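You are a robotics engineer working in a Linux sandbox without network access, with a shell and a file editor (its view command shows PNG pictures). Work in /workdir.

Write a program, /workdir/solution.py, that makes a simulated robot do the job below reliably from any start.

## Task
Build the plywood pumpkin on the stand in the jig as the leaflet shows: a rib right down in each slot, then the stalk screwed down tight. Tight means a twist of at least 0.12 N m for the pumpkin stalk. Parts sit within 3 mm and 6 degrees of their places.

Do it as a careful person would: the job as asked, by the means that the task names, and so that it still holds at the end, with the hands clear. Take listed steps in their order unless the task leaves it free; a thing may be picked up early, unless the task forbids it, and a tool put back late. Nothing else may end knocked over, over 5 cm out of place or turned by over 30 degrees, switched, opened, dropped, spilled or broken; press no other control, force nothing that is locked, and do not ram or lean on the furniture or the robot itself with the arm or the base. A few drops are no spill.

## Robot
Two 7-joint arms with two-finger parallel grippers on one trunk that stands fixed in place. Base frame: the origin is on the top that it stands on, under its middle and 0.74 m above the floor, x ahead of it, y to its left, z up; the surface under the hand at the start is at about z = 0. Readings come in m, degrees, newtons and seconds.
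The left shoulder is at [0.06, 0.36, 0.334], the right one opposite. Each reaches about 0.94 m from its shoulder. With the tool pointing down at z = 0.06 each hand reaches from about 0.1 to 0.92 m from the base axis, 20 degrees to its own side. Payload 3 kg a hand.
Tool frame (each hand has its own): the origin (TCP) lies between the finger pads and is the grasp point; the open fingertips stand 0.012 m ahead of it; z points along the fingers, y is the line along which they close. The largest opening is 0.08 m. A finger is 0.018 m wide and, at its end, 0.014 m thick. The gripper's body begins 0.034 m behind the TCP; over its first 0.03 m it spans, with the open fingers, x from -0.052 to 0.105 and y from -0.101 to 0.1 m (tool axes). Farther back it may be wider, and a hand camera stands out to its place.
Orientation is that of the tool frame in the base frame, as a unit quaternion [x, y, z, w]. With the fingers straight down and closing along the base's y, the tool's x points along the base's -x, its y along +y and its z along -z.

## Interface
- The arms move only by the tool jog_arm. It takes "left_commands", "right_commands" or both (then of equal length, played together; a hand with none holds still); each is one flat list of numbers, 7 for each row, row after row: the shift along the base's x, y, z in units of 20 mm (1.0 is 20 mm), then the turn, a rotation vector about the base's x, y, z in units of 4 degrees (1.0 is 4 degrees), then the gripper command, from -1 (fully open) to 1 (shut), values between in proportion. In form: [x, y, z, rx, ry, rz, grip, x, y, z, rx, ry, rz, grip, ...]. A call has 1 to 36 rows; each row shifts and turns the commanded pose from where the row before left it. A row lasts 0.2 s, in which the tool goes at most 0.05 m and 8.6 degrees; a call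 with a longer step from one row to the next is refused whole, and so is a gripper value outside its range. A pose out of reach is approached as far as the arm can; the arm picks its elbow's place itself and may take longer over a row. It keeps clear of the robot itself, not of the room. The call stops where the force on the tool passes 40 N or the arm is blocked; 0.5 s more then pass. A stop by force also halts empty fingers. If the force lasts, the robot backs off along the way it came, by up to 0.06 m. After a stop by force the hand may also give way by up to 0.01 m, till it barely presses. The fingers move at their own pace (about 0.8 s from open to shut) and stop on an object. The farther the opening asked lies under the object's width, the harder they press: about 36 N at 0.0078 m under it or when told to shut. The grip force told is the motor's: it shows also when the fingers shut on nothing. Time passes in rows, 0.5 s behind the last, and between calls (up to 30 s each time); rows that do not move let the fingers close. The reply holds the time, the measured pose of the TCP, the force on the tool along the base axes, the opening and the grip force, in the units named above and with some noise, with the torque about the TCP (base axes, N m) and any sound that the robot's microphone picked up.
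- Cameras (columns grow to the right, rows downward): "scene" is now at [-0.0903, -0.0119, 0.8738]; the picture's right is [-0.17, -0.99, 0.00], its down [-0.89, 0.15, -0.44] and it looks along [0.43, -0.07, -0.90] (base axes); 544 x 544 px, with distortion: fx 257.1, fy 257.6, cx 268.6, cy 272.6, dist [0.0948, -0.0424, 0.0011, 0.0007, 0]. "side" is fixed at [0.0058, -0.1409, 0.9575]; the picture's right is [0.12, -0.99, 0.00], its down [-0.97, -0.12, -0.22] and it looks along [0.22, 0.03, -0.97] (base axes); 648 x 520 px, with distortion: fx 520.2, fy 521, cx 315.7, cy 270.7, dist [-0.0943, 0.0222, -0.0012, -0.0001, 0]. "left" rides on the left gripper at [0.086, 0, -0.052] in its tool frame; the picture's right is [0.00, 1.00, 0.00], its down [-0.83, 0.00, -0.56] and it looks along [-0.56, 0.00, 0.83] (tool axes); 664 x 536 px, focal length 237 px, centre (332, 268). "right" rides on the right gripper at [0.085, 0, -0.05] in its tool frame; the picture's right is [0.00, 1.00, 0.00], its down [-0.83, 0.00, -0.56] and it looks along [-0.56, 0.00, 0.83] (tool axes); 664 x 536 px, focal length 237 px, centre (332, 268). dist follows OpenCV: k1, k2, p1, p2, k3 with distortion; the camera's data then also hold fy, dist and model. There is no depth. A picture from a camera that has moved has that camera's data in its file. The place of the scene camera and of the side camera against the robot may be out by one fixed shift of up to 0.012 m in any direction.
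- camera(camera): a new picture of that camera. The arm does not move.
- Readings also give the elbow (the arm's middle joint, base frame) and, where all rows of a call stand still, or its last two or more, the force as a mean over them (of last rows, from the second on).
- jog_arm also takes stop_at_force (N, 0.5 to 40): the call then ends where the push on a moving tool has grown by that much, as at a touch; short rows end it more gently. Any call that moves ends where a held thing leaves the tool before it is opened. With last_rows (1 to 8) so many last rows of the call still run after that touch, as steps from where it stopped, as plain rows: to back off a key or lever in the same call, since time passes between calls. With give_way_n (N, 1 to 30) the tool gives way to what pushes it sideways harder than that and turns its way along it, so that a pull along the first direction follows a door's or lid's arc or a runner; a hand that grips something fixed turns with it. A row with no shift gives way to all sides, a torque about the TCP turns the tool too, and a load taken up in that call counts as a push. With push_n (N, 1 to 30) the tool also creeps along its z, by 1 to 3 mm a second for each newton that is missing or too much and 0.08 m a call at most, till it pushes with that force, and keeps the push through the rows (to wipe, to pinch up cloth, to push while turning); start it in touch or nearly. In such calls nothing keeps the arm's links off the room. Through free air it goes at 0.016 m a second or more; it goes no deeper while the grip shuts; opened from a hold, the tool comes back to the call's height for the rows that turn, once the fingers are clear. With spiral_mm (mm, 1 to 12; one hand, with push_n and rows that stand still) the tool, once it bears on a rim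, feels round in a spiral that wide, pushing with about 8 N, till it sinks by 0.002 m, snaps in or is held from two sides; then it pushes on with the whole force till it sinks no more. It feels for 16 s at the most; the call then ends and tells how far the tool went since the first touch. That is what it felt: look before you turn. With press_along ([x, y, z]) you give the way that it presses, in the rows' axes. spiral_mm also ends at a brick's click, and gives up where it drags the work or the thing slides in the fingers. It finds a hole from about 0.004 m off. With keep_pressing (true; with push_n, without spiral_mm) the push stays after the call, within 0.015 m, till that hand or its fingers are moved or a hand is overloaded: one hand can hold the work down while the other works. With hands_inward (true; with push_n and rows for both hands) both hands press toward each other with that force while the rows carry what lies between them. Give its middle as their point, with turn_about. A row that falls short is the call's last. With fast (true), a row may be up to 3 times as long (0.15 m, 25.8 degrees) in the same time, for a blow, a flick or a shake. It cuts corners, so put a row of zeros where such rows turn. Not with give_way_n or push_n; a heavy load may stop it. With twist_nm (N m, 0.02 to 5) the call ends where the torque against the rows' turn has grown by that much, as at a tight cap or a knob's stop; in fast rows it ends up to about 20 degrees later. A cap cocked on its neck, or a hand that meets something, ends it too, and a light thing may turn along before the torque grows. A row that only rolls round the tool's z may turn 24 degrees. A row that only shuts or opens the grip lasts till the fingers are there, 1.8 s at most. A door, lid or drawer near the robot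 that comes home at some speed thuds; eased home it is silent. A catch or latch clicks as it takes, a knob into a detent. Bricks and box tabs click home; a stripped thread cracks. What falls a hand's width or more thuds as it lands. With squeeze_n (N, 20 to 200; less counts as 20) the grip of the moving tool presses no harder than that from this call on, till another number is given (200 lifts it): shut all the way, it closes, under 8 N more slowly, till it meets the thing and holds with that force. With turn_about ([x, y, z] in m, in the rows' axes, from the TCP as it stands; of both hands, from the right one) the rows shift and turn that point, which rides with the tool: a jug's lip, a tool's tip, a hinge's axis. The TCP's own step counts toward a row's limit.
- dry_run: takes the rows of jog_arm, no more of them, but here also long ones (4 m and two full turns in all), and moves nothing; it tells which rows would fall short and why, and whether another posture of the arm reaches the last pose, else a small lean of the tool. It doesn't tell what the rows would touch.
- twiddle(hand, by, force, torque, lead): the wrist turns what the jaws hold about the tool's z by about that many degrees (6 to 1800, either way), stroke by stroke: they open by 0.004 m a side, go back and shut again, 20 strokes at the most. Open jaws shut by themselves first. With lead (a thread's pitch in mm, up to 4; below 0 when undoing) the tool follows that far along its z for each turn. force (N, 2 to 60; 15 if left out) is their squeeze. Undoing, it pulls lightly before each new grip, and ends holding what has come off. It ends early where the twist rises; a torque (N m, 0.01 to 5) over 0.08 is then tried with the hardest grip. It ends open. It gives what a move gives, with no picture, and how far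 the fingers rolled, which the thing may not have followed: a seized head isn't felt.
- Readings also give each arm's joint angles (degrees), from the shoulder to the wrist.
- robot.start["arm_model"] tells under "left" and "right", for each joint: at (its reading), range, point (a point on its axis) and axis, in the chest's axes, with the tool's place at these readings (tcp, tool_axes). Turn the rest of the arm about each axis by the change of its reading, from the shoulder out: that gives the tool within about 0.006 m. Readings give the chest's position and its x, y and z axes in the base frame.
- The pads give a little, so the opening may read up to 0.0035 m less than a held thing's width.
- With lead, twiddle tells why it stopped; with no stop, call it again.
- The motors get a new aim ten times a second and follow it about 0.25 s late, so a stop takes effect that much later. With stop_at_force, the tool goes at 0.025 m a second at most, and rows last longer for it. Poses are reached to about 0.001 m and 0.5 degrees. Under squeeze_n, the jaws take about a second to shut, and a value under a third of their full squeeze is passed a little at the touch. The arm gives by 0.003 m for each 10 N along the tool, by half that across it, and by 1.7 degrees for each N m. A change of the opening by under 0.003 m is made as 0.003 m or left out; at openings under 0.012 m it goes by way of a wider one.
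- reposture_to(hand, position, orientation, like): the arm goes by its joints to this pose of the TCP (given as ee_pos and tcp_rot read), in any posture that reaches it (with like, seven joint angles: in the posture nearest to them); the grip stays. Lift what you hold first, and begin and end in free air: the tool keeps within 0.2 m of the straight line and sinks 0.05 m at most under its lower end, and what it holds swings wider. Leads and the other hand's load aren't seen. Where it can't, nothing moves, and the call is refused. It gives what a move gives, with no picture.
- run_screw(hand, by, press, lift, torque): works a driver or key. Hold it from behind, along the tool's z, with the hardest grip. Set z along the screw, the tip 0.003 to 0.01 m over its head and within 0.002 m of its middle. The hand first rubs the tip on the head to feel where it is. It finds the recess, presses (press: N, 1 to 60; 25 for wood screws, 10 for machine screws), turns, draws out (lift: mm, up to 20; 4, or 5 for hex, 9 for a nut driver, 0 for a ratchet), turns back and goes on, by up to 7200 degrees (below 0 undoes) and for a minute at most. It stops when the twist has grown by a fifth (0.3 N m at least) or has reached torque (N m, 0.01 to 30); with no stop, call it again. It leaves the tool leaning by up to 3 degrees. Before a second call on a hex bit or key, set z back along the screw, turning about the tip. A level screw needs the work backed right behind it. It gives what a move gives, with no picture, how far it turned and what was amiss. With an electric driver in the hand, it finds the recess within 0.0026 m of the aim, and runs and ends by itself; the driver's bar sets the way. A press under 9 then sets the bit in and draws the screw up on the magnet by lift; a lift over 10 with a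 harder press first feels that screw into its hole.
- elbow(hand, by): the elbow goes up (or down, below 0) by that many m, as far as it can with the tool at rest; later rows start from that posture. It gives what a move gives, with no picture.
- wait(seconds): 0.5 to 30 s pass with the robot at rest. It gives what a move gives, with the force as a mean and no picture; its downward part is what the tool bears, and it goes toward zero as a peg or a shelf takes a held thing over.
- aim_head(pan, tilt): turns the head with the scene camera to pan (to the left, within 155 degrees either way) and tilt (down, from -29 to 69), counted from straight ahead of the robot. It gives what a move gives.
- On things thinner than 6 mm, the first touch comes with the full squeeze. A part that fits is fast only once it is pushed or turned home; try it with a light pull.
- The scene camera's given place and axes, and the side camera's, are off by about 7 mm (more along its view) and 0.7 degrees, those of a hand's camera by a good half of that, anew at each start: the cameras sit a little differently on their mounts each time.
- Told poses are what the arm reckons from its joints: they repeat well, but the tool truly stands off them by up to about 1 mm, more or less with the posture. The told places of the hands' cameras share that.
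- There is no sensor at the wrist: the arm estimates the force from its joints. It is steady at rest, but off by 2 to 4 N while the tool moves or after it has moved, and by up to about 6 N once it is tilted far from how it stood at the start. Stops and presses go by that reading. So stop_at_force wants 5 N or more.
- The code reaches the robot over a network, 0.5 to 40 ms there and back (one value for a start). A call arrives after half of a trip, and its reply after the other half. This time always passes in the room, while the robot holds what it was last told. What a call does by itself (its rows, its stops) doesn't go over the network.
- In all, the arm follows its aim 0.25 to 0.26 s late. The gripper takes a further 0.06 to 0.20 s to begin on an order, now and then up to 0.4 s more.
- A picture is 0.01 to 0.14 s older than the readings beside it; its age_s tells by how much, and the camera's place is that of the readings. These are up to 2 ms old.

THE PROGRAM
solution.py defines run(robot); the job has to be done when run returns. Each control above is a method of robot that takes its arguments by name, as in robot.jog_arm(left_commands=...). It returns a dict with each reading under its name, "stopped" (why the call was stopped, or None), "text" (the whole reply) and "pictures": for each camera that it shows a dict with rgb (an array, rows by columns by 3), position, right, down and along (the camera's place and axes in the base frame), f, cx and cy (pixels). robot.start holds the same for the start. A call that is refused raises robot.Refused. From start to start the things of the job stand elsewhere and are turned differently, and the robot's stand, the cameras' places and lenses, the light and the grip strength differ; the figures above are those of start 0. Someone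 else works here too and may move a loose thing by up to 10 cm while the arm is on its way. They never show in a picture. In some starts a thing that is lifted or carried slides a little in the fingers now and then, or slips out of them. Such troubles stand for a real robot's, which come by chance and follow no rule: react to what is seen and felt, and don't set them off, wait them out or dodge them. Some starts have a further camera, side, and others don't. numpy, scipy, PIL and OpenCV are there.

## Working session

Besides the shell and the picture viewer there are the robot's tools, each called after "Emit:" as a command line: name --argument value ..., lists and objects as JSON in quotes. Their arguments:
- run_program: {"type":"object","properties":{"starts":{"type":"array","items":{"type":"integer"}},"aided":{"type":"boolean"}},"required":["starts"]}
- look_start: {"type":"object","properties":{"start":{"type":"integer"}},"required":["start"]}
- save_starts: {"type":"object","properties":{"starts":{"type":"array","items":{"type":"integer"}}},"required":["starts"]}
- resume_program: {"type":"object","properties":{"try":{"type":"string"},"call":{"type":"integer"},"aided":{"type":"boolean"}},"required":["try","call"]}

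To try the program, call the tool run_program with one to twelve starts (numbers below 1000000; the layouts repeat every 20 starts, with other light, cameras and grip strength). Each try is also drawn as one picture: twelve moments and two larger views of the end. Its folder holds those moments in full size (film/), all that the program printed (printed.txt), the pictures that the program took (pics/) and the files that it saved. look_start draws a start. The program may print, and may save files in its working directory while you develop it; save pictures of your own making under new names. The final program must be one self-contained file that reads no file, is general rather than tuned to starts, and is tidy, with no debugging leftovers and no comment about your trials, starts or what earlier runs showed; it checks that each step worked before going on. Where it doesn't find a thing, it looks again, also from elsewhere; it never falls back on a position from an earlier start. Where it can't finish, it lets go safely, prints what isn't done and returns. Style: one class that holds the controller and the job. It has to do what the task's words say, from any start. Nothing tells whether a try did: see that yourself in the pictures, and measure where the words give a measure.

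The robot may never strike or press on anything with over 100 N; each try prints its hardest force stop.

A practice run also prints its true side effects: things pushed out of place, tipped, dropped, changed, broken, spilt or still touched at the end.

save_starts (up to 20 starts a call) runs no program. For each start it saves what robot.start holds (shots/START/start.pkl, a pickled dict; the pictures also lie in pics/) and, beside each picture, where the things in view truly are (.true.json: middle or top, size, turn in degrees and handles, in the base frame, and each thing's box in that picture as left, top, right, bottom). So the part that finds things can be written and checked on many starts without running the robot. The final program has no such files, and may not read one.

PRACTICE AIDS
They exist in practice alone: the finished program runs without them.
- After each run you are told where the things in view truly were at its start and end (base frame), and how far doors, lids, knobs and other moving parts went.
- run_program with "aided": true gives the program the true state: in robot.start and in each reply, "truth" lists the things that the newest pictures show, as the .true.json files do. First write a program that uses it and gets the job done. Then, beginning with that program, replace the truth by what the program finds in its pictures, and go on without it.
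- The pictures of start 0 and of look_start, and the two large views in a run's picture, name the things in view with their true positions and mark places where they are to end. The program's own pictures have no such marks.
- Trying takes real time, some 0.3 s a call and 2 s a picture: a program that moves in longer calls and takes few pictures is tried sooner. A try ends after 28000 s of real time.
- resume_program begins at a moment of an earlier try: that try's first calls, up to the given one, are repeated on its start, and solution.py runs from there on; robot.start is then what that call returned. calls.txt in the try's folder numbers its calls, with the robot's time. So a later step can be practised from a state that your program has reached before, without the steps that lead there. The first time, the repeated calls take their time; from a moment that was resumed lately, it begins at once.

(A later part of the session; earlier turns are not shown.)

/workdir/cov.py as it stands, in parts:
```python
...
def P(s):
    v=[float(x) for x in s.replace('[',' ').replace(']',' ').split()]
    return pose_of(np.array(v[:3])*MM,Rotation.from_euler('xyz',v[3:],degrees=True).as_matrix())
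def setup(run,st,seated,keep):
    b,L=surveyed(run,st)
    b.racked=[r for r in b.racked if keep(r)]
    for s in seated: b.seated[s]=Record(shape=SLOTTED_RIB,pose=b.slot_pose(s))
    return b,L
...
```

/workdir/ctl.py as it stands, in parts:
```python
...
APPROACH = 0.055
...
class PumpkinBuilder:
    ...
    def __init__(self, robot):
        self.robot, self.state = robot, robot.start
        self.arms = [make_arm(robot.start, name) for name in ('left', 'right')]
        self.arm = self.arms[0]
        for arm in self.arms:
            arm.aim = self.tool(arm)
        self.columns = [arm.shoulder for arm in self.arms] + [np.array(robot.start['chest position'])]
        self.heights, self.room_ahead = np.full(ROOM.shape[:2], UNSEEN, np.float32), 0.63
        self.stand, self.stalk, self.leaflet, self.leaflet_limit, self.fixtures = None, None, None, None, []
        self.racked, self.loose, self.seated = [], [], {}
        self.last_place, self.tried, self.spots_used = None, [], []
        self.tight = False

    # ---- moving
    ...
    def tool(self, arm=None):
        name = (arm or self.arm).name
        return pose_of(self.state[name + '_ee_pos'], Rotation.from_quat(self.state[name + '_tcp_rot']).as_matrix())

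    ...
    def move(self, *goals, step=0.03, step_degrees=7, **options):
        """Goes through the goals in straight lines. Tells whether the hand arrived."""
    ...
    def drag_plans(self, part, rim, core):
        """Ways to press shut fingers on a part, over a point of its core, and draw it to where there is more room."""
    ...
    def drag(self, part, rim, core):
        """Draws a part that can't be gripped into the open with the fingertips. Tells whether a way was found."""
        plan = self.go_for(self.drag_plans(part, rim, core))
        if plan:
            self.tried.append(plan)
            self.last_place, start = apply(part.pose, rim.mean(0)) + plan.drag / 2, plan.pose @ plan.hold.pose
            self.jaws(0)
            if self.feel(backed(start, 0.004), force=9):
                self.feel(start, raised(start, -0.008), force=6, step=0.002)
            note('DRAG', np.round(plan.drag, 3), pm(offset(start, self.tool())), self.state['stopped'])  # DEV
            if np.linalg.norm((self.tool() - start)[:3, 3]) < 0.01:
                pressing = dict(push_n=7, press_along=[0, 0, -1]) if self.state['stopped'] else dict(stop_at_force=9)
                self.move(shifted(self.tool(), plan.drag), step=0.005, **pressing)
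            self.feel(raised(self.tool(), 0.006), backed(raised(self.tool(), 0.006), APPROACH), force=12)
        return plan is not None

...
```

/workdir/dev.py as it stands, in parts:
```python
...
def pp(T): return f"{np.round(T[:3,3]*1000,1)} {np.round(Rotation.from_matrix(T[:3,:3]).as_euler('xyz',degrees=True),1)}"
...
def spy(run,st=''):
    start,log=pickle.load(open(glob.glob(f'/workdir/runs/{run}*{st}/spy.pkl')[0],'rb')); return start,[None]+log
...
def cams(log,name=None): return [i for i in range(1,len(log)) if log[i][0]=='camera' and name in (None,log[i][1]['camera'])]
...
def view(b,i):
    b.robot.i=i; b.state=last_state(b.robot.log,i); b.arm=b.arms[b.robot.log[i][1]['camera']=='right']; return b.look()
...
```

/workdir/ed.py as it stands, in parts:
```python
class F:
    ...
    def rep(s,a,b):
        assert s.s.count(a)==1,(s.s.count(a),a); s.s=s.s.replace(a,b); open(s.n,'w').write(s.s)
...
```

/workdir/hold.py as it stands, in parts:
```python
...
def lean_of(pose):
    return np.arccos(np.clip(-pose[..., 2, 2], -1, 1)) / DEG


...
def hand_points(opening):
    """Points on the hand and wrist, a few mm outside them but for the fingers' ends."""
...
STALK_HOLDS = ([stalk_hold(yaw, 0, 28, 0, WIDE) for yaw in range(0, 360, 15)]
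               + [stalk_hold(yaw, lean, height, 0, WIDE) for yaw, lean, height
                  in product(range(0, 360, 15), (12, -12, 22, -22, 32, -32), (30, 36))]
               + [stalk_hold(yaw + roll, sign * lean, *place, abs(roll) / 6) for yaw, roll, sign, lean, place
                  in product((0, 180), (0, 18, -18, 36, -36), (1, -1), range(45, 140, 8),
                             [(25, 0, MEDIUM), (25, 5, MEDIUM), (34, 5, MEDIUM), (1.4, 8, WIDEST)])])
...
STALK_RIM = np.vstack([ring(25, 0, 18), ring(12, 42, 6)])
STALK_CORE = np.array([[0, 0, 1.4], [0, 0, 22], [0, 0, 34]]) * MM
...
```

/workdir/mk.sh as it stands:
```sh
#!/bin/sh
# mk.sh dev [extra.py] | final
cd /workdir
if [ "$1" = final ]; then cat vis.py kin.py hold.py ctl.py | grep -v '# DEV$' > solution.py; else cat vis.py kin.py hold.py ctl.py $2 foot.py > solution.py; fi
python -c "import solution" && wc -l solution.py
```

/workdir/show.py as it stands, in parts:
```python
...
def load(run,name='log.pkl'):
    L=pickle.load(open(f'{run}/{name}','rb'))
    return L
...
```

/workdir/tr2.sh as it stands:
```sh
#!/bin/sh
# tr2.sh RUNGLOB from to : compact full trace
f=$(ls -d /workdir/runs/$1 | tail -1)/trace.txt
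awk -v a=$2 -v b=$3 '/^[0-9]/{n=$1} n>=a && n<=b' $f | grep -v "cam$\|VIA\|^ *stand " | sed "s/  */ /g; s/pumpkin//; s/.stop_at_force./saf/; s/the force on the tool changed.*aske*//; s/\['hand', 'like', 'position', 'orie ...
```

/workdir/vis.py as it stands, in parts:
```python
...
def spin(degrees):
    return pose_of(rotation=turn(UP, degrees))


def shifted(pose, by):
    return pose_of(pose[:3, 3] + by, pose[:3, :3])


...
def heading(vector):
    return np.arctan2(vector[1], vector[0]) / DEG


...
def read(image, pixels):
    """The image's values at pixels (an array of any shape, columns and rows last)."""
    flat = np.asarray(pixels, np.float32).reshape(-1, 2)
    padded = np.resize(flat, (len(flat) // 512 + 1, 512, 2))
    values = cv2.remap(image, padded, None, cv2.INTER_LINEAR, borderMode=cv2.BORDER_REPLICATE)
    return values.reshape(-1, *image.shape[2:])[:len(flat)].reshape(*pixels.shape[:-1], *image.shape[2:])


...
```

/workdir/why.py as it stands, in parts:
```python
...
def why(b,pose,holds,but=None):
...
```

View /workdir/runs/034_start0/film.png

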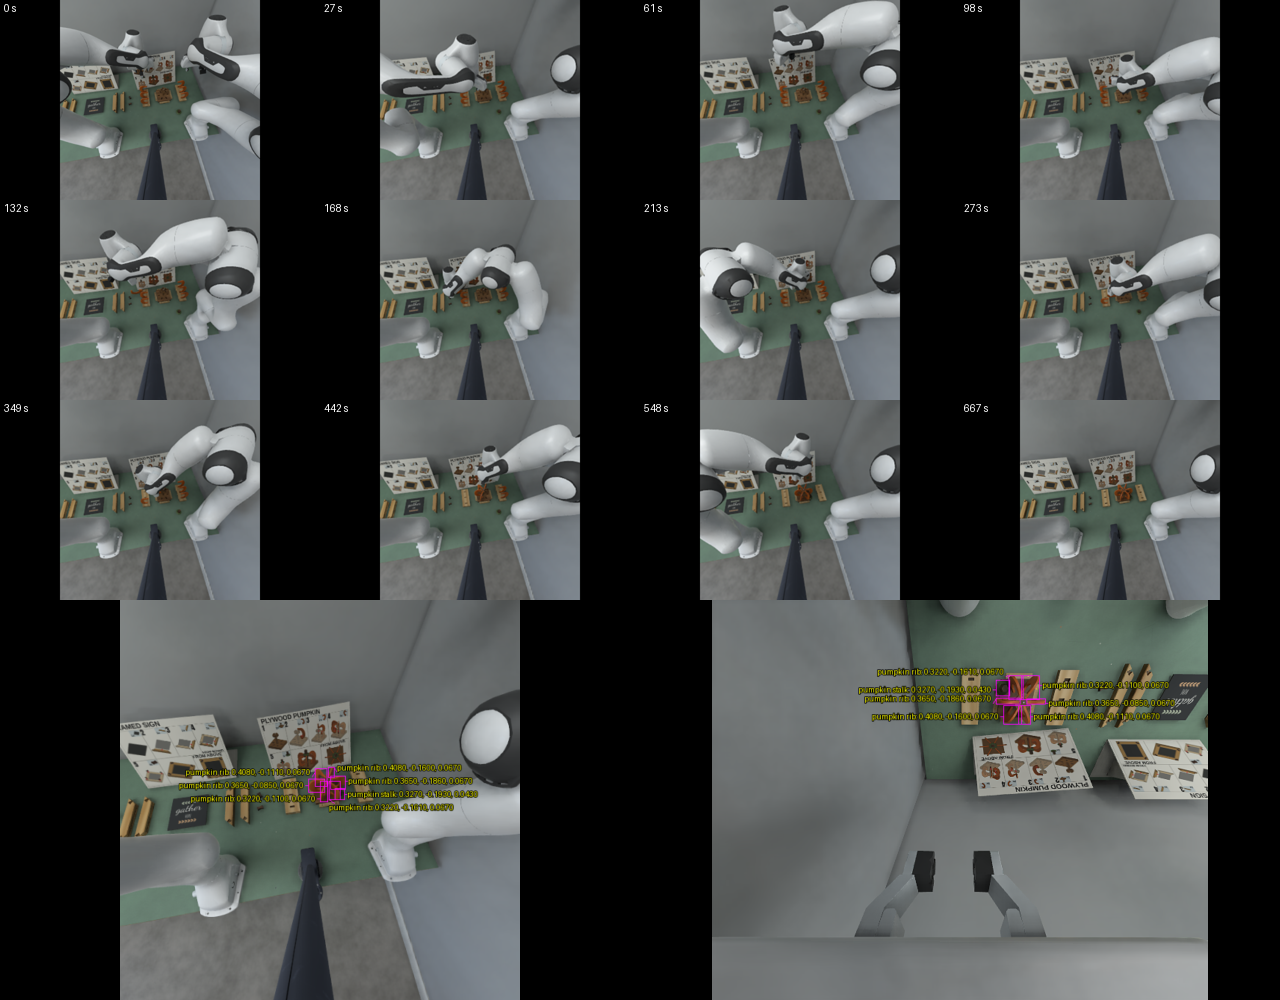

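```bash
cd /workdir; W=210 ./tr2.sh 034_start0 470 600 | head -70; cat runs/034_start0/printed.txt | tail -5; grep -n "stop" runs/034_start14/trace.txt | grep -v "stop_at_force'\] \[\]\|as much as was ask" | head
```

```text
472 repl [ 262.5 -153.2 280.4] w442 F[-0.1, 1.7, -1.7]  
 stalk at [ 326.5 -194.1 21.7] [-0.3 0.2 28.2] 0.87
 drag plans 25 [-76.5 -76.3 -76.3 -76. ]
477 dry no clear posture reaches the last pose from here; it does with the tool turned by [-23.0, -10.0, -16.0] degrees about the base axes)
478 dry no clear posture reaches the last pose from here; it does with the tool turned by [-23.0, -10.0, -16.0] degrees about the base axes)
479 dry no clear posture reaches the last pose from here; it does with the tool turned by [-23.0, -10.0, -16.0] degrees about the base axes)
482 dry no clear posture reaches the last pose from here; it does with the tool turned by [-23.0, -10.0, -16.0] degrees about the base axes)
483 dry no clear posture reaches the last pose from here; it does with the tool turned by [-23.0, -10.0, -16.0] degrees about the base axes)
484 dry no clear posture reaches the last pose from here; it does with the tool turned by [-23.0, -10.0, -16.0] degrees about the base axes)
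487 dry no clear posture reaches the last pose from here; it does with the tool turned by [-23.0, -10.0, -16.0] degrees about the base axes)
488 dry no clear posture reaches the last pose from here; it does with the tool turned by [-23.0, -10.0, -16.0] degrees about the base axes)
489 dry no clear posture reaches the last pose from here; it does with the tool turned by [-23.0, -10.0, -16.0] degrees about the base axes)
492 dry no clear posture reaches the last pose from here; it does with the tool turned by [-23.0, -10.0, -16.0] degrees about the base axes)
493 dry no clear posture reaches the last pose from here; it does with the tool turned by [-23.0, -10.0, -16.0] degrees about the base axes)
494 dry no clear posture reaches the last pose from here; it does with the tool turned by [-23.0, -10.0, -16.0] degrees about the base axes)
497 dry no clear posture reaches the last pose from here; it does with the tool turned by [-23.0, -10.0, -16.0] degrees about the base axes)
498 dry no clear posture reaches the last pose from here; it does with the tool turned by [-23.0, -10.0, -16.0] degrees about the base axes)
499 dry no clear posture reaches the last pose from here; it does with the tool turned by [-23.0, -10.0, -16.0] degrees about the base axes)
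502 dry no clear posture reaches the last pose from here; it does with the tool turned by [-23.0, -10.0, -16.0] degrees about the base axes)
503 dry no clear posture reaches the last pose from here; it does with the tool turned by [-23.0, -10.0, -16.0] degrees about the base axes)
504 dry no clear posture reaches the last pose from here; it does with the tool turned by [-23.0, -10.0, -16.0] degrees about the base axes)
507 dry no clear posture reaches the last pose from here; it does with the tool turned by [-23.0, -10.0, -16.0] degrees about the base axes)
508 dry no clear posture reaches the last pose from here; it does with the tool turned by [-23.0, -10.0, -16.0] degrees about the base axes)
509 dry no clear posture reaches the last pose from here; it does with the tool turned by [-23.0, -10.0, -16.0] degrees about the base axes)
512 dry no clear posture reaches the last pose from here; it does with the tool turned by [-23.0, -10.0, -16.0] degrees about the base axes)
513 dry no clear posture reaches the last pose from here; it does with the tool turned by [-23.0, -10.0, -16.0] degrees about the base axes)
514 dry no clear posture reaches the last pose from here; it does with the tool turned by [-23.0, -10.0, -16.0] degrees about the base axes)
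517 dry no clear posture reaches the last pose from here; it does with the tool turned by [-23.0, -10.0, -16.0] degrees about the base axes)
518 dry no clear posture reaches the last pose from here; it does with the tool turned by [-23.0, -10.0, -16.0] degrees about the base axes)
519 dry no clear posture reaches the last pose from here; it does with the tool turned by [-23.0, -10.0, -16.0] degrees about the base axes)
522 dry no clear posture reaches the last pose from here; it does with the tool turned by [-23.0, -10.0, -16.0] degrees about the base axes)
523 dry no clear posture reaches the last pose from here; it does with the tool turned by [-23.0, -10.0, -16.0] degrees about the base axes)
524 dry no clear posture reaches the last pose from here; it does with the tool turned by [-23.0, -10.0, -16.0] degrees about the base axes)
527 dry no clear posture reaches the last pose from here; it does with the tool turned by [-23.0, -10.0, -16.0] degrees about the base axes)
528 dry no clear posture reaches the last pose from here; it does with the tool turned by [-23.0, -10.0, -16.0] degrees about the base axes)
529 dry no clear posture reaches the last pose from here; it does with the tool turned by [-23.0, -10.0, -16.0] degrees about the base axes)
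532 dry no clear posture reaches the last pose from here; it does with the tool turned by [-23.0, -10.0, -16.0] degrees about the base axes)
533 dry no clear posture reaches the last pose from here; it does with the tool turned by [-23.0, -10.0, -16.0] degrees about the base axes)
534 dry no clear posture reaches the last pose from here; it does with the tool turned by [-23.0, -10.0, -16.0] degrees about the base axes)
536 dry no ; no clear posture reaches the last pose from here; it does with the tool turned by [-13.0, 7.0, 0.0] degrees about the base axes)
538 repl [ 364.7 -232.1 207.5] w442 F[0.2, 0.3, -0.8]  
539 dry no 2, 3 (row 1: the arm would meet the other arm; short by 0.027 m and 0.0 degrees; another posture of the arm reaches the last pose)
540 repl [ 364.4 -232.3 207.5] w442 F[0.8, 0.3, -1.2]  
541 dry no 2, 3 (row 1: the arm would meet the other arm; short by 0.018 m and 0.0 degrees; another posture of the arm reaches the last pose)
542 repl [ 364.1 -232.8 207.8] w442 F[-0.1, 0.1, -0.5]  
543 dry no 2, 3 (row 1: the arm would meet the other arm; short by 0.019 m and 0.0 degrees; another posture of the arm reaches the last pose)
545 dry no ; no clear posture reaches the last pose from here; it does with the tool turned by [-13.0, 7.0, 0.0] degrees about the base axes)
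547 repl [ 364.6 -231.6 207.6] w442 F[0.3, -0.7, -2.4]  
548 dry no 2, 3 (row 1: the arm would meet the other arm; short by 0.027 m and 0.0 degrees; another posture of the arm reaches the last pose)
549 repl [ 364.1 -232. 207.7] w442 F[0.6, -0.1, -2.5]  
550 dry no 2, 3 (row 1: the arm would meet the other arm; short by 0.018 m and 0.0 degrees; another posture of the arm reaches the last pose)
551 repl [ 364.8 -231.6 207.4] w442 F[0.1, -0.1, -0.6]  
552 dry no 2, 3 (row 1: the arm would meet the other arm; short by 0.019 m and 0.0 degrees; another posture of the arm reaches the last pose)
554 dry no ; no clear posture reaches the last pose from here; it does with the tool turned by [-13.0, 7.0, 0.0] degrees about the base axes)
556 repl [ 365.3 -231.7 207.8] w442 F[0.7, -0.6, -1.1]  
557 dry no 2, 3 (row 1: the arm would meet the other arm; short by 0.027 m and 0.0 degrees; another posture of the arm reaches the last pose)
558 repl [ 364.2 -231.6 208. ] w442 F[0.3, 0.4, -2.7]  
559 dry no 2, 3 (row 1: the arm would meet the other arm; short by 0.018 m and 0.0 degrees; another posture of the arm reaches the last pose)
560 repl [ 365.1 -231.5 207.1] w442 F[-0.3, 0.3, -1.8]  
561 dry no 2, 3 (row 1: the arm would meet the other arm; short by 0.019 m and 0.0 degrees; another posture of the arm reaches the last pose)
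564 dry no clear posture reaches the last pose from here; it does with the tool turned by [-23.0, -10.0, -16.0] degrees about the base axes)
565 dry no clear posture reaches the last pose from here; it does with the tool turned by [-23.0, -10.0, -16.0] degrees about the base axes)
566 dry no clear posture reaches the last pose from here; it does with the tool turned by [-23.0, -10.0, -16.0] degrees about the base axes)
569 dry no clear posture reaches the last pose from here; it does with the tool turned by [-23.0, -10.0, -16.0] degrees about the base axes)
570 dry no clear posture reaches the last pose from here; it does with the tool turned by [-23.0, -10.0, -16.0] degrees about the base axes)
571 dry no clear posture reaches the last pose from here; it does with the tool turned by [-23.0, -10.0, -16.0] degrees about the base axes)
574 dry no clear posture reaches the last pose from here; it does with the tool turned by [-23.0, -10.0, -16.0] degrees about the base axes)
575 dry no clear posture reaches the last pose from here; it does with the tool turned by [-23.0, -10.0, -16.0] degrees about the base axes)
576 dry no clear posture reaches the last pose from here; it does with the tool turned by [-23.0, -10.0, -16.0] degrees about the base axes)
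578 dry no ; no clear posture reaches the last pose from here; it does with the tool turned by [-13.0, 7.0, 0.0] degrees about the base axes)
Stopped: the stalk cannot be gripped where it lies
Not done: 0 slots are without a rib; the stalk is not screwed down tight.
-0.3701 DROP LOST FOUND DROP LOST FOUND TWISTED NOT DROPSTALK LOST pecks 6
676:786 twir t1121.2 [ 365.2 -134.5  146. ] w0.0372 F[-1.4, 1.8, -1.2] ['hand', 'by', 'force', 'torque', 'lead'] ['fingers rolled: 111.0', 'strokes: 3', 'stopped: the twist at the wrist rose to the torque asked for'] 
```

```bash
cd /workdir; cat foot.py res.py r1.py drop.py why.py; sed -n 1,80p cov.py
```

```text
import pickle, traceback, warnings
warnings.simplefilter('ignore')
np.set_printoptions(suppress=True, linewidth=200, legacy='1.25')
TRACE = []
def pp(T): return f"{np.round(T[:3,3]*1000,1)} {np.round(Rotation.from_matrix(T[:3,:3]).as_euler('xyz',degrees=True),1)}"
def pm(m): return f"{np.round(m[:3]*1000,1)} {np.round(m[3:]/DEG,1)}"
def note(*a): TRACE.append('    ' + ' '.join(str(x) for x in a).replace('np.float64', ''))
class Spy:
    def __init__(s, r):
        s.r = r; s.start = r.start; s.Refused = r.Refused; s.log = []; s.n = 0; s.elbow = 0
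    def __getattr__(s, name):
        def f(**k):
            try: r = getattr(s.r, name)(**k); s.n += 1
            except s.Refused as e: TRACE.append(f"  refused {name} {str(e)[:150]}"); raise
            c = dict(r)
            c['pictures'] = {n: {**p, 'rgb': cv2.imencode('.png', p['rgb'])[1]} for n, p in (r.get('pictures') or {}).items()}
            s.log.append((name, k, c))
            if name == 'dry_run':
                if 'every row' not in r['text']: TRACE.append(f"{s.n} dry no {r['text'][-130:]}") if 'another' not in r['text'] or len(next(iter(k.values()))) > 7 else 0
                return r
            if name == 'camera':
                TRACE.append(f"{s.n} cam"); return r
            h = k.get('hand') or ('left' if 'left_commands' in k else 'right' if 'right_commands' in k else 'left'); p = np.array(r[h + '_ee_pos']); R = Rotation.from_quat(r[h + '_tcp_rot']).as_matrix()
            t = [t for t in r.get('truth', []) if 'rib' in t['name'] or 'stalk' in t['name']]
            t = min(t, key=lambda t: np.linalg.norm(np.array(t['centre']) - p), default=None)
            tt = f"| {t['name'][8:]} {np.round((np.array(t['centre'])-p)@R*1000).astype(int)} z{t['foot_top_z']} y{t['yaw']} t{t['tilt']}" if t and r[h + '_gripper_width'] < 0.026 and np.linalg.norm(np.array(t['centre']) - p) < 0.09 else ''
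            ex = [l.replace('(left hand)','').replace('(right hand)','').replace('stopped in ','')[:60] for l in r['text'].split('\n') if not l.startswith(('hardest', 'stops so', 't:', 'left_', 'right_', 'chest', 'head', 'left joints', 'right joints', 'truth'))]
            s.elbow = min(s.elbow, r['right_elbow'][1])
            TRACE.append(f"{s.n} {name[:3]}{h[0]} t{r['t']} {np.round(p*1000,1)} w{r[h + '_gripper_width']} F{r[h + '_contact_force']} {[x for x in k if 'comm' not in x]} {ex} {tt}")
            return r
        return f
real_run = run
def run(robot):
    spy = Spy(robot)
    try:
        real_run(spy)
    except Exception:
        print(traceback.format_exc()[-900:])
    finally:
        open('trace.txt', 'w').write('\n'.join(TRACE) + '\n')
        pickle.dump((robot.start, spy.log), open('spy.pkl', 'wb'))
        print(spy.elbow, ' '.join([l.split()[0] for l in TRACE if l.startswith('    ') and l.split()[0].isupper() and l.split()[0] not in ('ON',)][:30]), 'pecks', sum(l.startswith('    gap') for l in TRACE))


def run(robot):
    import sys; sys.path.insert(0, '/workdir'); sys.dont_write_bytecode = True
    import dev, cov
    dev.note = lambda *a: None
    real = np.array(robot.start['left_ee_pos'])
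    b, L = RESUME(cov, dev, robot)
    dev.note = note
    b.robot, b.state = robot, robot.start
    for arm in b.arms:
        arm.aim, arm.opening = b.tool(arm), max(0.024, round(robot.start[arm.name + '_gripper_width'], 3))
    b.survey = lambda: None
    b.run()
def RESUME(cov, dev, robot):
    b, L = cov.setup('032', 'start12', [30, 90, 150, 210, 270, 330], lambda r: False)
    for i in dev.cams(L):
        if 470 < i <= 615: dev.view(b, i)
    b.last_place = np.array([0.16, -0.15, 0]); b.arm = b.arms[0]
    b.stalk.pose = cov.P('[ 159.9 -149.4 -0.5] [ -0. 0. -24.6]')
    return b, L


import zlib
class Dropper(PumpkinBuilder):
    def __init__(self, robot):
        super().__init__(robot)
        self.rng = np.random.default_rng(zlib.crc32(np.ascontiguousarray(robot.start['pictures']['left']['rgb']).tobytes()) + SEED)
        self.plan_drops = list(self.rng.choice(6, DROPS, replace=False))
        self.stalk_drops = STALK_DROPS
    def drop_along(self, poses, at):
        for first in range(0, at, 30):
            part = poses[first:min(first + 30, at) + 1]
            rows = self.commands(part)
            if first + 30 >= at:
                self.arm.opening = self.reading('gripper_width') + 0.008
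                tail = (poses[at:at + 3] + [poses[min(at + 2, len(poses) - 1)]] * 4)[:5]
                for k, v in self.commands(tail).items(): rows[k] += v
            self.call('jog_arm', **rows)
        self.call('wait', seconds=1)
        self.arm.opening = 0
        self.move(self.arm.aim)
    def carry_rib(self, goal):
        if len(self.seated) in self.plan_drops and apply(self.tool(), self.load_points())[:, 2].min() < 0.09:
            self.plan_drops.remove(len(self.seated))
            poses = self.path([raised(goal, HOVER) @ inverse(self.arm.held)], 0.025, 6)
            at = int(self.rng.integers(1, len(poses)))
            note('DROP', at, len(poses))
            self.drop_along(poses, at)
            return False
        return super().carry_rib(goal)
    def start_stalk(self):
        if self.stalk_drops:
            self.stalk_drops -= 1
            self.rise()
            goal = pose_of(self.stand.pose[:3, 3] + [0, 0, self.tool()[2, 3]], self.tool()[:3, :3])
            poses = self.path([goal], 0.025, 6)
            at = int(self.rng.integers(1, len(poses)))
            note('DROPSTALK', at, len(poses))
            self.drop_along(poses, at)
            return False
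        return super().start_stalk()
SEED, DROPS, STALK_DROPS = 0, 2, 1
def run(robot):
    Dropper(robot).run()
from cov import *
from collections import Counter
def why(b,pose,holds,but=None):
    space=b.space(but); C=Counter()
    for arm in b.arms:
        for h in holds:
            T=pose@h.pose
            if lean_of(T)>=62: continue
            pts=hand_points(h.opening); W=apply(T,pts)
            r=[]
            if (W[:,2]-height_at(space.heights,W)).min()<TOUCHING: r.append('table' if W[:,2].min()<TOUCHING else 'heights')
            for t in space.things:
                if clearance(W,[t],0.005)<TOUCHING:
                    k=np.array([clearance(W[i:i+1],[t],0.005) for i in range(0)])
                    body=clearance(W[:len(HAND_BODY)],[t],0.005)<TOUCHING
                    nm='leaflet' if t is b.leaflet else 'stand' if t is b.stand else 'self' if any(t is x for x in b.loose) else 'racked' if any(t is x for x in b.racked) else 'fix' if any(t is x for x in b.fixtures) else 'seated'
                    r.append(nm+('B' if body else 'F'))
            if not r:
                if not np.isfinite(solve_arm(arm,T[None])[1]).any(): r.append('ik')
                elif not np.isfinite(b.costs(arm,[T],pts,space,0))[0]: r.append('links/elbow')
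                elif not np.isfinite(b.costs(arm,[T],pts,space,APPROACH))[0]: r.append('approach')
                else: r.append('OK')
            C[arm.name+' '+','.join(sorted(set(r)))]+=1
    for k,v in C.most_common(40): print(v,k)
if __name__=='__main__':
    b,L=setup('025','67',[30,90,150],lambda r:r.pose[1,3]<-0.2 and r.pose[0,3]<0.4)
    for i in cams(L):
        if 175<i<=259: view(b,i)
    rib=Record(shape=RIB,pose=P('[ 535.7 -193.5 56.4] [ -82.6 43.4 -177.6]')); b.loose=[rib]
    print(pp(b.leaflet.pose)); why(b,rib.pose,TOP_HOLDS+OTHER_HOLDS)
    b,L=setup('025','65',[30],lambda r:abs(r.pose[0,3]-0.365)>0.02 or r.pose[1,3]<-0.2)
    T=P('[ 365.1 -101.1 52.4] [-0.5 55.9 89.4]')@face_hold(59,101,0,7,0).pose
    fine=block((-24, 24), (-105, 105), (-70, -32),2)
    for back in (0,.02,.045): print([np.round(clearance(apply(backed(T,back),p),b.racked)*1000,1) for p in (hand_points(NARROW),fine)])
from dev import *
import sys
def P(s):
    v=[float(x) for x in s.replace('[',' ').replace(']',' ').split()]
    return pose_of(np.array(v[:3])*MM,Rotation.from_euler('xyz',v[3:],degrees=True).as_matrix())
def setup(run,st,seated,keep):
    b,L=surveyed(run,st)
    b.racked=[r for r in b.racked if keep(r)]
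    for s in seated: b.seated[s]=Record(shape=SLOTTED_RIB,pose=b.slot_pose(s))
    return b,L
if __name__=='__main__':
    print(len(HAND_BODY))
    b,L=setup('023','62',[30,90,150],lambda r:r.pose[1,3]<-0.2 and r.pose[0,3]<0.4)
    for i in cams(L):
        if 175<i<=212: view(b,i)
    b.state=L[3][2] if 'left_ee_pos' in L[3][2] else b.state
    rib=Record(shape=RIB,pose=P('[ 406.5 -117.1 40.8] [96.9 17.6 -8. ]')); b.loose=[rib]
    t=time.time(); pl=b.loose_plans(rib); print(time.time()-t)
    b,L=setup('023','65',[30,90,150,330,270],lambda r:False)
    for i in cams(L):
        if 424<i<=467: view(b,i)
    rib=Record(shape=RIB,pose=P('[ 56.1 -259.7 4.2] [90 0 49.9]')); b.loose=[rib]
    pl=b.loose_plans(rib)
    for p in sorted(pl,key=lambda p:p.cost)[:8]: print(p.arm.name,round(p.cost,1),pp(p.pose@p.hold.pose))
```

```bash
cd /workdir; grep -n "passe\|blocked\|40 N\|backed off\|contact" runs/034_start14/trace.txt | cut -c1-260 | head; python - <<'E'
import pickle
s,L=pickle.load(open('/workdir/runs/034_start14/spy.pkl','rb'))
for i,(n,k,r) in enumerate(L,1):
    st=r.get('stopped')
    if st and 'as much as' not in st: print(i,n,st[:200])
E
```

```text
189:221 jogl t287.5 [ 357.5 -259.2   26.8] w0.0 F[-0.1, -0.9, 1.8] ['push_n', 'press_along'] ['row 7 : the force on the tool passed its limit at 40 N (the '] | rib [  4 -56  14] z[-0.007, 0.038] y81.0 t81
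221 jog_arm stopped in row 7 (left hand): the force on the tool passed its limit at 40 N (the readings are from after the stop); the commanded pose is now the measured one
323 jog_arm stopped in row 6 (right hand): the held thing left the tool; the commanded pose is now the measured one
786 twiddle the twist at the wrist rose to the torque asked for
```

```bash
cd /workdir; W=230 ./tr2.sh 034_start14 200 260 | grep -v "dry no" | head -50; python - <<'E'
import pickle
s,L=pickle.load(open('/workdir/runs/034_start14/spy.pkl','rb'))
print(L[220][2]['text'][:900]); print({k:(v if 'comm' not in k else len(v)//7) for k,v in L[220][1].items()})
E
```

```text
200 repl [ 444.7 -316.9 209.5] w239 F[-1.6, -0.8, 2.0]  
205 repl [ 471.4 -216.3 210. ] w239 F[-0.6, -1.9, 1.1]  
210 repl [ 371.1 -243.4 210.5] w239 F[0.9, 0.7, -0.1]  
 FOUND [ 340.9 -284.4 17.1] [77.2 15.8 65.5] [ 0.429 -0.259 0.016] 0.84 1.33
 loose plans 0 
 drag plans 7 [-80.4 -79.5 -79.1 -79. ]
215 repl [ 379.7 -241.9 199.4] w239 F[1.6, -1.2, 2.5]  
217 jogl [ 379.2 -243. 83.4] w F[1.3, -0.6, 2.1] | rib [ 6 -38 71] z[-0.008, 0.044] y65.0 t78
 plan left -80.4 hold [ 0.8 -4.8 14.2] [180. -18. -80.] 0 lean 18 [30.8, 44.0, 30.3, 107.1, -36.3, 20.3, -176.4]
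218 jogl [ 379.5 -242.5 83.4] w F[1.2, -0.6, 1.9] | rib [ 7 -38 71] z[-0.008, 0.044] y65.0 t78
219 jogl [ 382.8 -257.8 35.3] w F[1.2, -0.7, 2.5] [saf] | rib [ 7 -38 20] z[-0.008, 0.044] y65.0 t78
220 jogl [ 383.2 -259. 28.5] w F[0.9, 1.0, 3.0] [saf] ['row 7 : '] | rib [ 9 -37 14] z[-0.007, 0.042] y66.0 t77
 DRAG [-0.05 0. 0. ] [-0.8 -0.8 2.9] [ 0.1 -0. -0. ] stopped in row 7 (left hand): d; the commanded pose now lies on the row's line, as far along as the tool got
221 jogl [ 357.5 -259.2 26.8] w F[-0.1, -0.9, 1.8] ['push_n', 'press_along'] ['row 7 : the force on the tool passed its limit at 40 N (the '] | rib [ 4 -56 14] z[-0.007, 0.038] y81.0 t81
222 jogl [ 354.6 -243. 84.5] w F[0.4, -0.6, -0.7] [saf] 
225 jogl [ 354.5 -243. 199. ] w F[2.7, -1.3, -1.4] 
226 repl [ 309.7 -353.4 329.5] w F[1.5, 0.7, 1.1]  
231 repl [ 526.7 -228. 330.2] w F[-1.0, -0.7, 0.8]  
236 repl [ 435.1 -136. 330.6] w F[0.6, -1.2, 2.5]  
241 repl [ 275.5 -228.4 329.5] w F[0.9, -0.4, 0.3]  
 check 330 [-0.1 -0.6 1.2] 0.3 355
 check 270 [ 0.1 -0.1 0.9] 0.27 381
 check 210 [-0. 0.4 1.1] 0.26 314
 leaflet [-0.3 -0. 0.1] [0. 0.1 0. ] 0.95
 spot [ 0.424 -0.246 0.028] ('[ 340.7 -296.7 18.9] [81.7 14.9 81.1]', 0.81)
246 repl [ 434.3 -308. 209.7] w F[1.9, 1.2, -0.2]  
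251 repl [ 461.7 -207.7 209.7] w F[0.7, -0.7, 1.7]  
256 repl [ 360.7 -234.3 209.9] w F[0.4, 0.5, 1.6]  
 FOUND [ 340.7 -296.5 19. ] [81.5 15.2 81. ] [ 0.419 -0.25 0.014] 0.81 1.3
 loose plans 0 
 drag plans 4 [-81.5 -81.1 -80.3 -80.3]
259 repl [386.8 360. 763.5] w F[3.2, 0.1, -0.3]  
t: 287.5
left_ee_pos: [0.3575, -0.2592, 0.0268]
left_tcp_rot: [0.757, -0.634, 0.123, 0.1]
left_contact_force: [-0.1, -0.9, 1.8]
left_torque: [0.22, 0.03, 0.05]
left_gripper_width: 0.0
left_grip_force: 0.1
left_joint angles: [37.8, 50.8, 24.7, 102.8, -40.8, 16.2, -170.6]
left_elbow: [0.27, 0.154, 0.4759]
right_ee_pos: [0.3873, -0.3601, 0.7641]
right_tcp_rot: [0.0, 1.0, 0.002, 0.0]
right_contact_force: [0.3, -0.2, 0.0]
right_torque: [0.03, 0.09, -0.05]
right_gripper_width: 0.0239
right_grip_force: 0.1
right_joint angles: [2.4, -14.9, -1.7, 64.8, -0.3, 130.1, 0.6]
right_elbow: [0.0589, -0.3629, 0.6609]
left joints allow a turn about the tool's z of: [50.0, -360.0]
chest position: [0.0002, -0.0001, 0.3339]
chest axes: [[1.0, 0.0, 0.0], [0.0, 1.0, 0.0], [0.0, 0.0, 1.0]]
head pan, tilt: [-19.4, 60.3]
stops so far: 1, the hardest at 40 N
stopped in row 7 (left hand): the force on the tool passe
{'left_commands': 10, 'push_n': 7, 'press_along': [0, 0, -1]}
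```

```bash
cd /workdir; mkdir -p keep/034; cp vis.py kin.py hold.py ctl.py keep/034/; cat > e6.py <<'E'
from ed import F
f=F('ctl.py')
f.rep("""        for arm in self.arms:
            entering = self.costs(arm, tools, hand_points(0), space, APPROACH) + [press.cost for _, press in starts]
            for choice in np.argsort(-free.mean(1))[:8]:
                chosen, shares = np.argsort(entering)[:30], (1 / 3, 2 / 3, 1)
                swept = [shifted(tools[index], share * drags[choice]) for index in chosen for share in shares]
                costs = entering[chosen] + self.costs(arm, swept, hand_points(0), around).reshape(-1, len(shares)).max(1)
                plans += [Record(cost=cost - 100 * free[choice].mean(), arm=arm, drag=drags[choice],
                                 pose=starts[index][0], hold=starts[index][1]) for index, cost in zip(chosen, costs)]
""","""        choices = np.argsort(-free.mean(1))[:8]
        for arm in self.arms:
            entering = self.costs(arm, tools, hand_points(0), space, APPROACH) + [press.cost for _, press in starts]
            for index in np.argsort(entering)[:min(40, np.isfinite(entering).sum())]:
                swept = [shifted(tools[index], part * drags[choice] / 3) for choice in choices for part in (1, 2, 3)]
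                costs = self.costs(arm, swept, hand_points(0), around).reshape(-1, 3).max(1) - 100 * free[choices].mean(1)
                plans.append(Record(cost=entering[index] + costs.min(), arm=arm, drag=drags[choices[costs.argmin()]],
                                    pose=starts[index][0], hold=starts[index][1]))
""")
f.rep("""                pressing = dict(push_n=7, press_along=[0, 0, -1]) if self.state['stopped'] else dict(stop_at_force=9)
                self.move(shifted(self.tool(), plan.drag), step=0.005, **pressing)
""","""                pressing = dict(push_n=7, press_along=[0, 0, -1]) if self.state['stopped'] else {}
                self.move(shifted(self.tool(), plan.drag), step=0.005, stop_at_force=15 if pressing else 9, **pressing)
""")
E
python e6.py; cat > r2.py <<'E'
def RESUME(cov, dev, robot):
    b, L = cov.setup('034', 'start0', [30, 90, 150, 210, 270, 330], lambda r: False)
    for i in dev.cams(L):
        if 380 < i <= 472: dev.view(b, i)
    b.last_place = np.array([0.33, -0.19, 0]); b.arm = b.arms[0]
    b.stalk.pose = cov.P('[ 326.5 -194.1 21.7] [-0.3 0.2 28.2]')
    return b, L
E
cat > t44.py <<'E'
from why import *
import cov,dev,time
exec(open('r2.py').read())
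b,L=RESUME(cov,dev,None)
b.state=L[471][2]
t=time.time(); pl=b.drag_plans(b.stalk,STALK_RIM,STALK_CORE); print(time.time()-t,len(pl))
for p in sorted(pl,key=lambda p:p.cost)[:40]: print(p.arm.name,round(p.cost,1),pp(p.pose@p.hold.pose),round(lean_of(p.pose@p.hold.pose)),np.round(p.drag,3))
why(b,b.stalk.pose@spin(heading(b.stalk.pose[2])),STALK_HOLDS)
E
./mk.sh dev; python t44.py
```

```text
2169 solution.py
    survey 10 [-1.7 -2.3  2.9] [ 0.  -0.  -0.3] [ 364.6 -135.6    0. ] [-0. -0. -0.] [0.92, 0.96, 0.95, 0.95, 0.96, 0.95, 0.96] [ 169.  -247.9   -0.4] [  0.1  -0.  -21.6] ('[493.8 -90.5   0.9] [-0.1 -0.1  5.2]', 0.93) [0.65, 0.49]
    drag plans 26 [-76.5 -76.4 -76.3 -64.3]
3.872654676437378 18
left -76.5 [ 326.  -196.9   80.8] [180. -48.  80.] 48 [-0.048 -0.013  0.   ]
left -76.4 [ 326.  -196.7   80.4] [180. -48.  80.] 48 [-0.048 -0.013  0.   ]
left -76.3 [ 326.  -196.8   80.4] [180. -48.  80.] 48 [-0.048 -0.013  0.   ]
left -64.3 [ 325.1 -196.4   80.4] [180. -48.  60.] 48 [-0.057 -0.057  0.   ]
left -64.3 [ 325.1 -196.5   80.4] [180. -48.  60.] 48 [-0.057 -0.057  0.   ]
left -64.3 [ 325.1 -196.6   80.8] [180. -48.  60.] 48 [-0.057 -0.057  0.   ]
left -47.3 [ 323.3 -199.6   79.7] [180. -62.  60.] 62 [-0.043 -0.025  0.   ]
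left -47.1 [ 323.3 -199.5   79.3] [180. -62.  60.] 62 [-0.043 -0.025  0.   ]
left -47.1 [ 323.3 -199.4   79.3] [180. -62.  60.] 62 [-0.043 -0.025  0.   ]
right inf [ 326.  -196.9   80.8] [180. -48.  80.] 48 [-0.077 -0.021  0.   ]
right inf [ 326.  -196.8   80.4] [180. -48.  80.] 48 [-0.077 -0.021  0.   ]
right inf [ 326.  -196.7   80.4] [180. -48.  80.] 48 [-0.077 -0.021  0.   ]
right inf [ 325.4 -200.4   79.7] [180. -62.  80.] 62 [-0.077 -0.021  0.   ]
right inf [ 325.4 -200.2   79.3] [180. -62.  80.] 62 [-0.077 -0.021  0.   ]
right inf [ 325.4 -200.2   79.3] [180. -62.  80.] 62 [-0.077 -0.021  0.   ]
right inf [ 325.1 -196.6   80.8] [180. -48.  60.] 48 [-0.077 -0.021  0.   ]
right inf [ 325.1 -196.5   80.4] [180. -48.  60.] 48 [-0.077 -0.021  0.   ]
right inf [ 325.1 -196.4   80.4] [180. -48.  60.] 48 [-0.077 -0.021  0.   ]
269 left seatedB,standB
269 right seatedB,standB
98 left seatedB
98 right seatedB
36 left fixB,seatedB,standB,table
36 right fixB,seatedB,standB,table
24 left fixB,seatedB,seatedF,standB,table
24 right fixB,seatedB,seatedF,standB,table
22 left fixB,seatedB,table
22 right fixB,seatedB,table
13 left seatedB,seatedF,standB
13 left seatedF
13 right seatedB,seatedF,standB
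13 right seatedF
12 left fixB,seatedF,table
12 right fixB,seatedF,table
10 left fixB,seatedB,standF,table
10 right fixB,seatedB,standF,table
9 left seatedB,seatedF
9 left fixB,seatedF,standF,table
9 right seatedB,seatedF
9 right fixB,seatedF,standF,table
8 left fixB,seatedB,standB
8 right fixB,seatedB,standB
7 left seatedB,standF
7 left fixB,seatedB,seatedF,standB
7 right seatedB,standF
7 right fixB,seatedB,seatedF,standB
6 left fixB,seatedB,seatedF,table
6 right fixB,seatedB,seatedF,table
3 left seatedB,seatedF,standF
3 left fixB,seatedB
3 right seatedB,seatedF,standF
3 right fixB,seatedB
2 left fixB,seatedF
2 right fixB,seatedF
1 left fixB,seatedB,seatedF,standF,table
1 right fixB,seatedB,seatedF,standF,table
```

```bash
cd /workdir; ./mk.sh dev
```

```text
2169 solution.py
```

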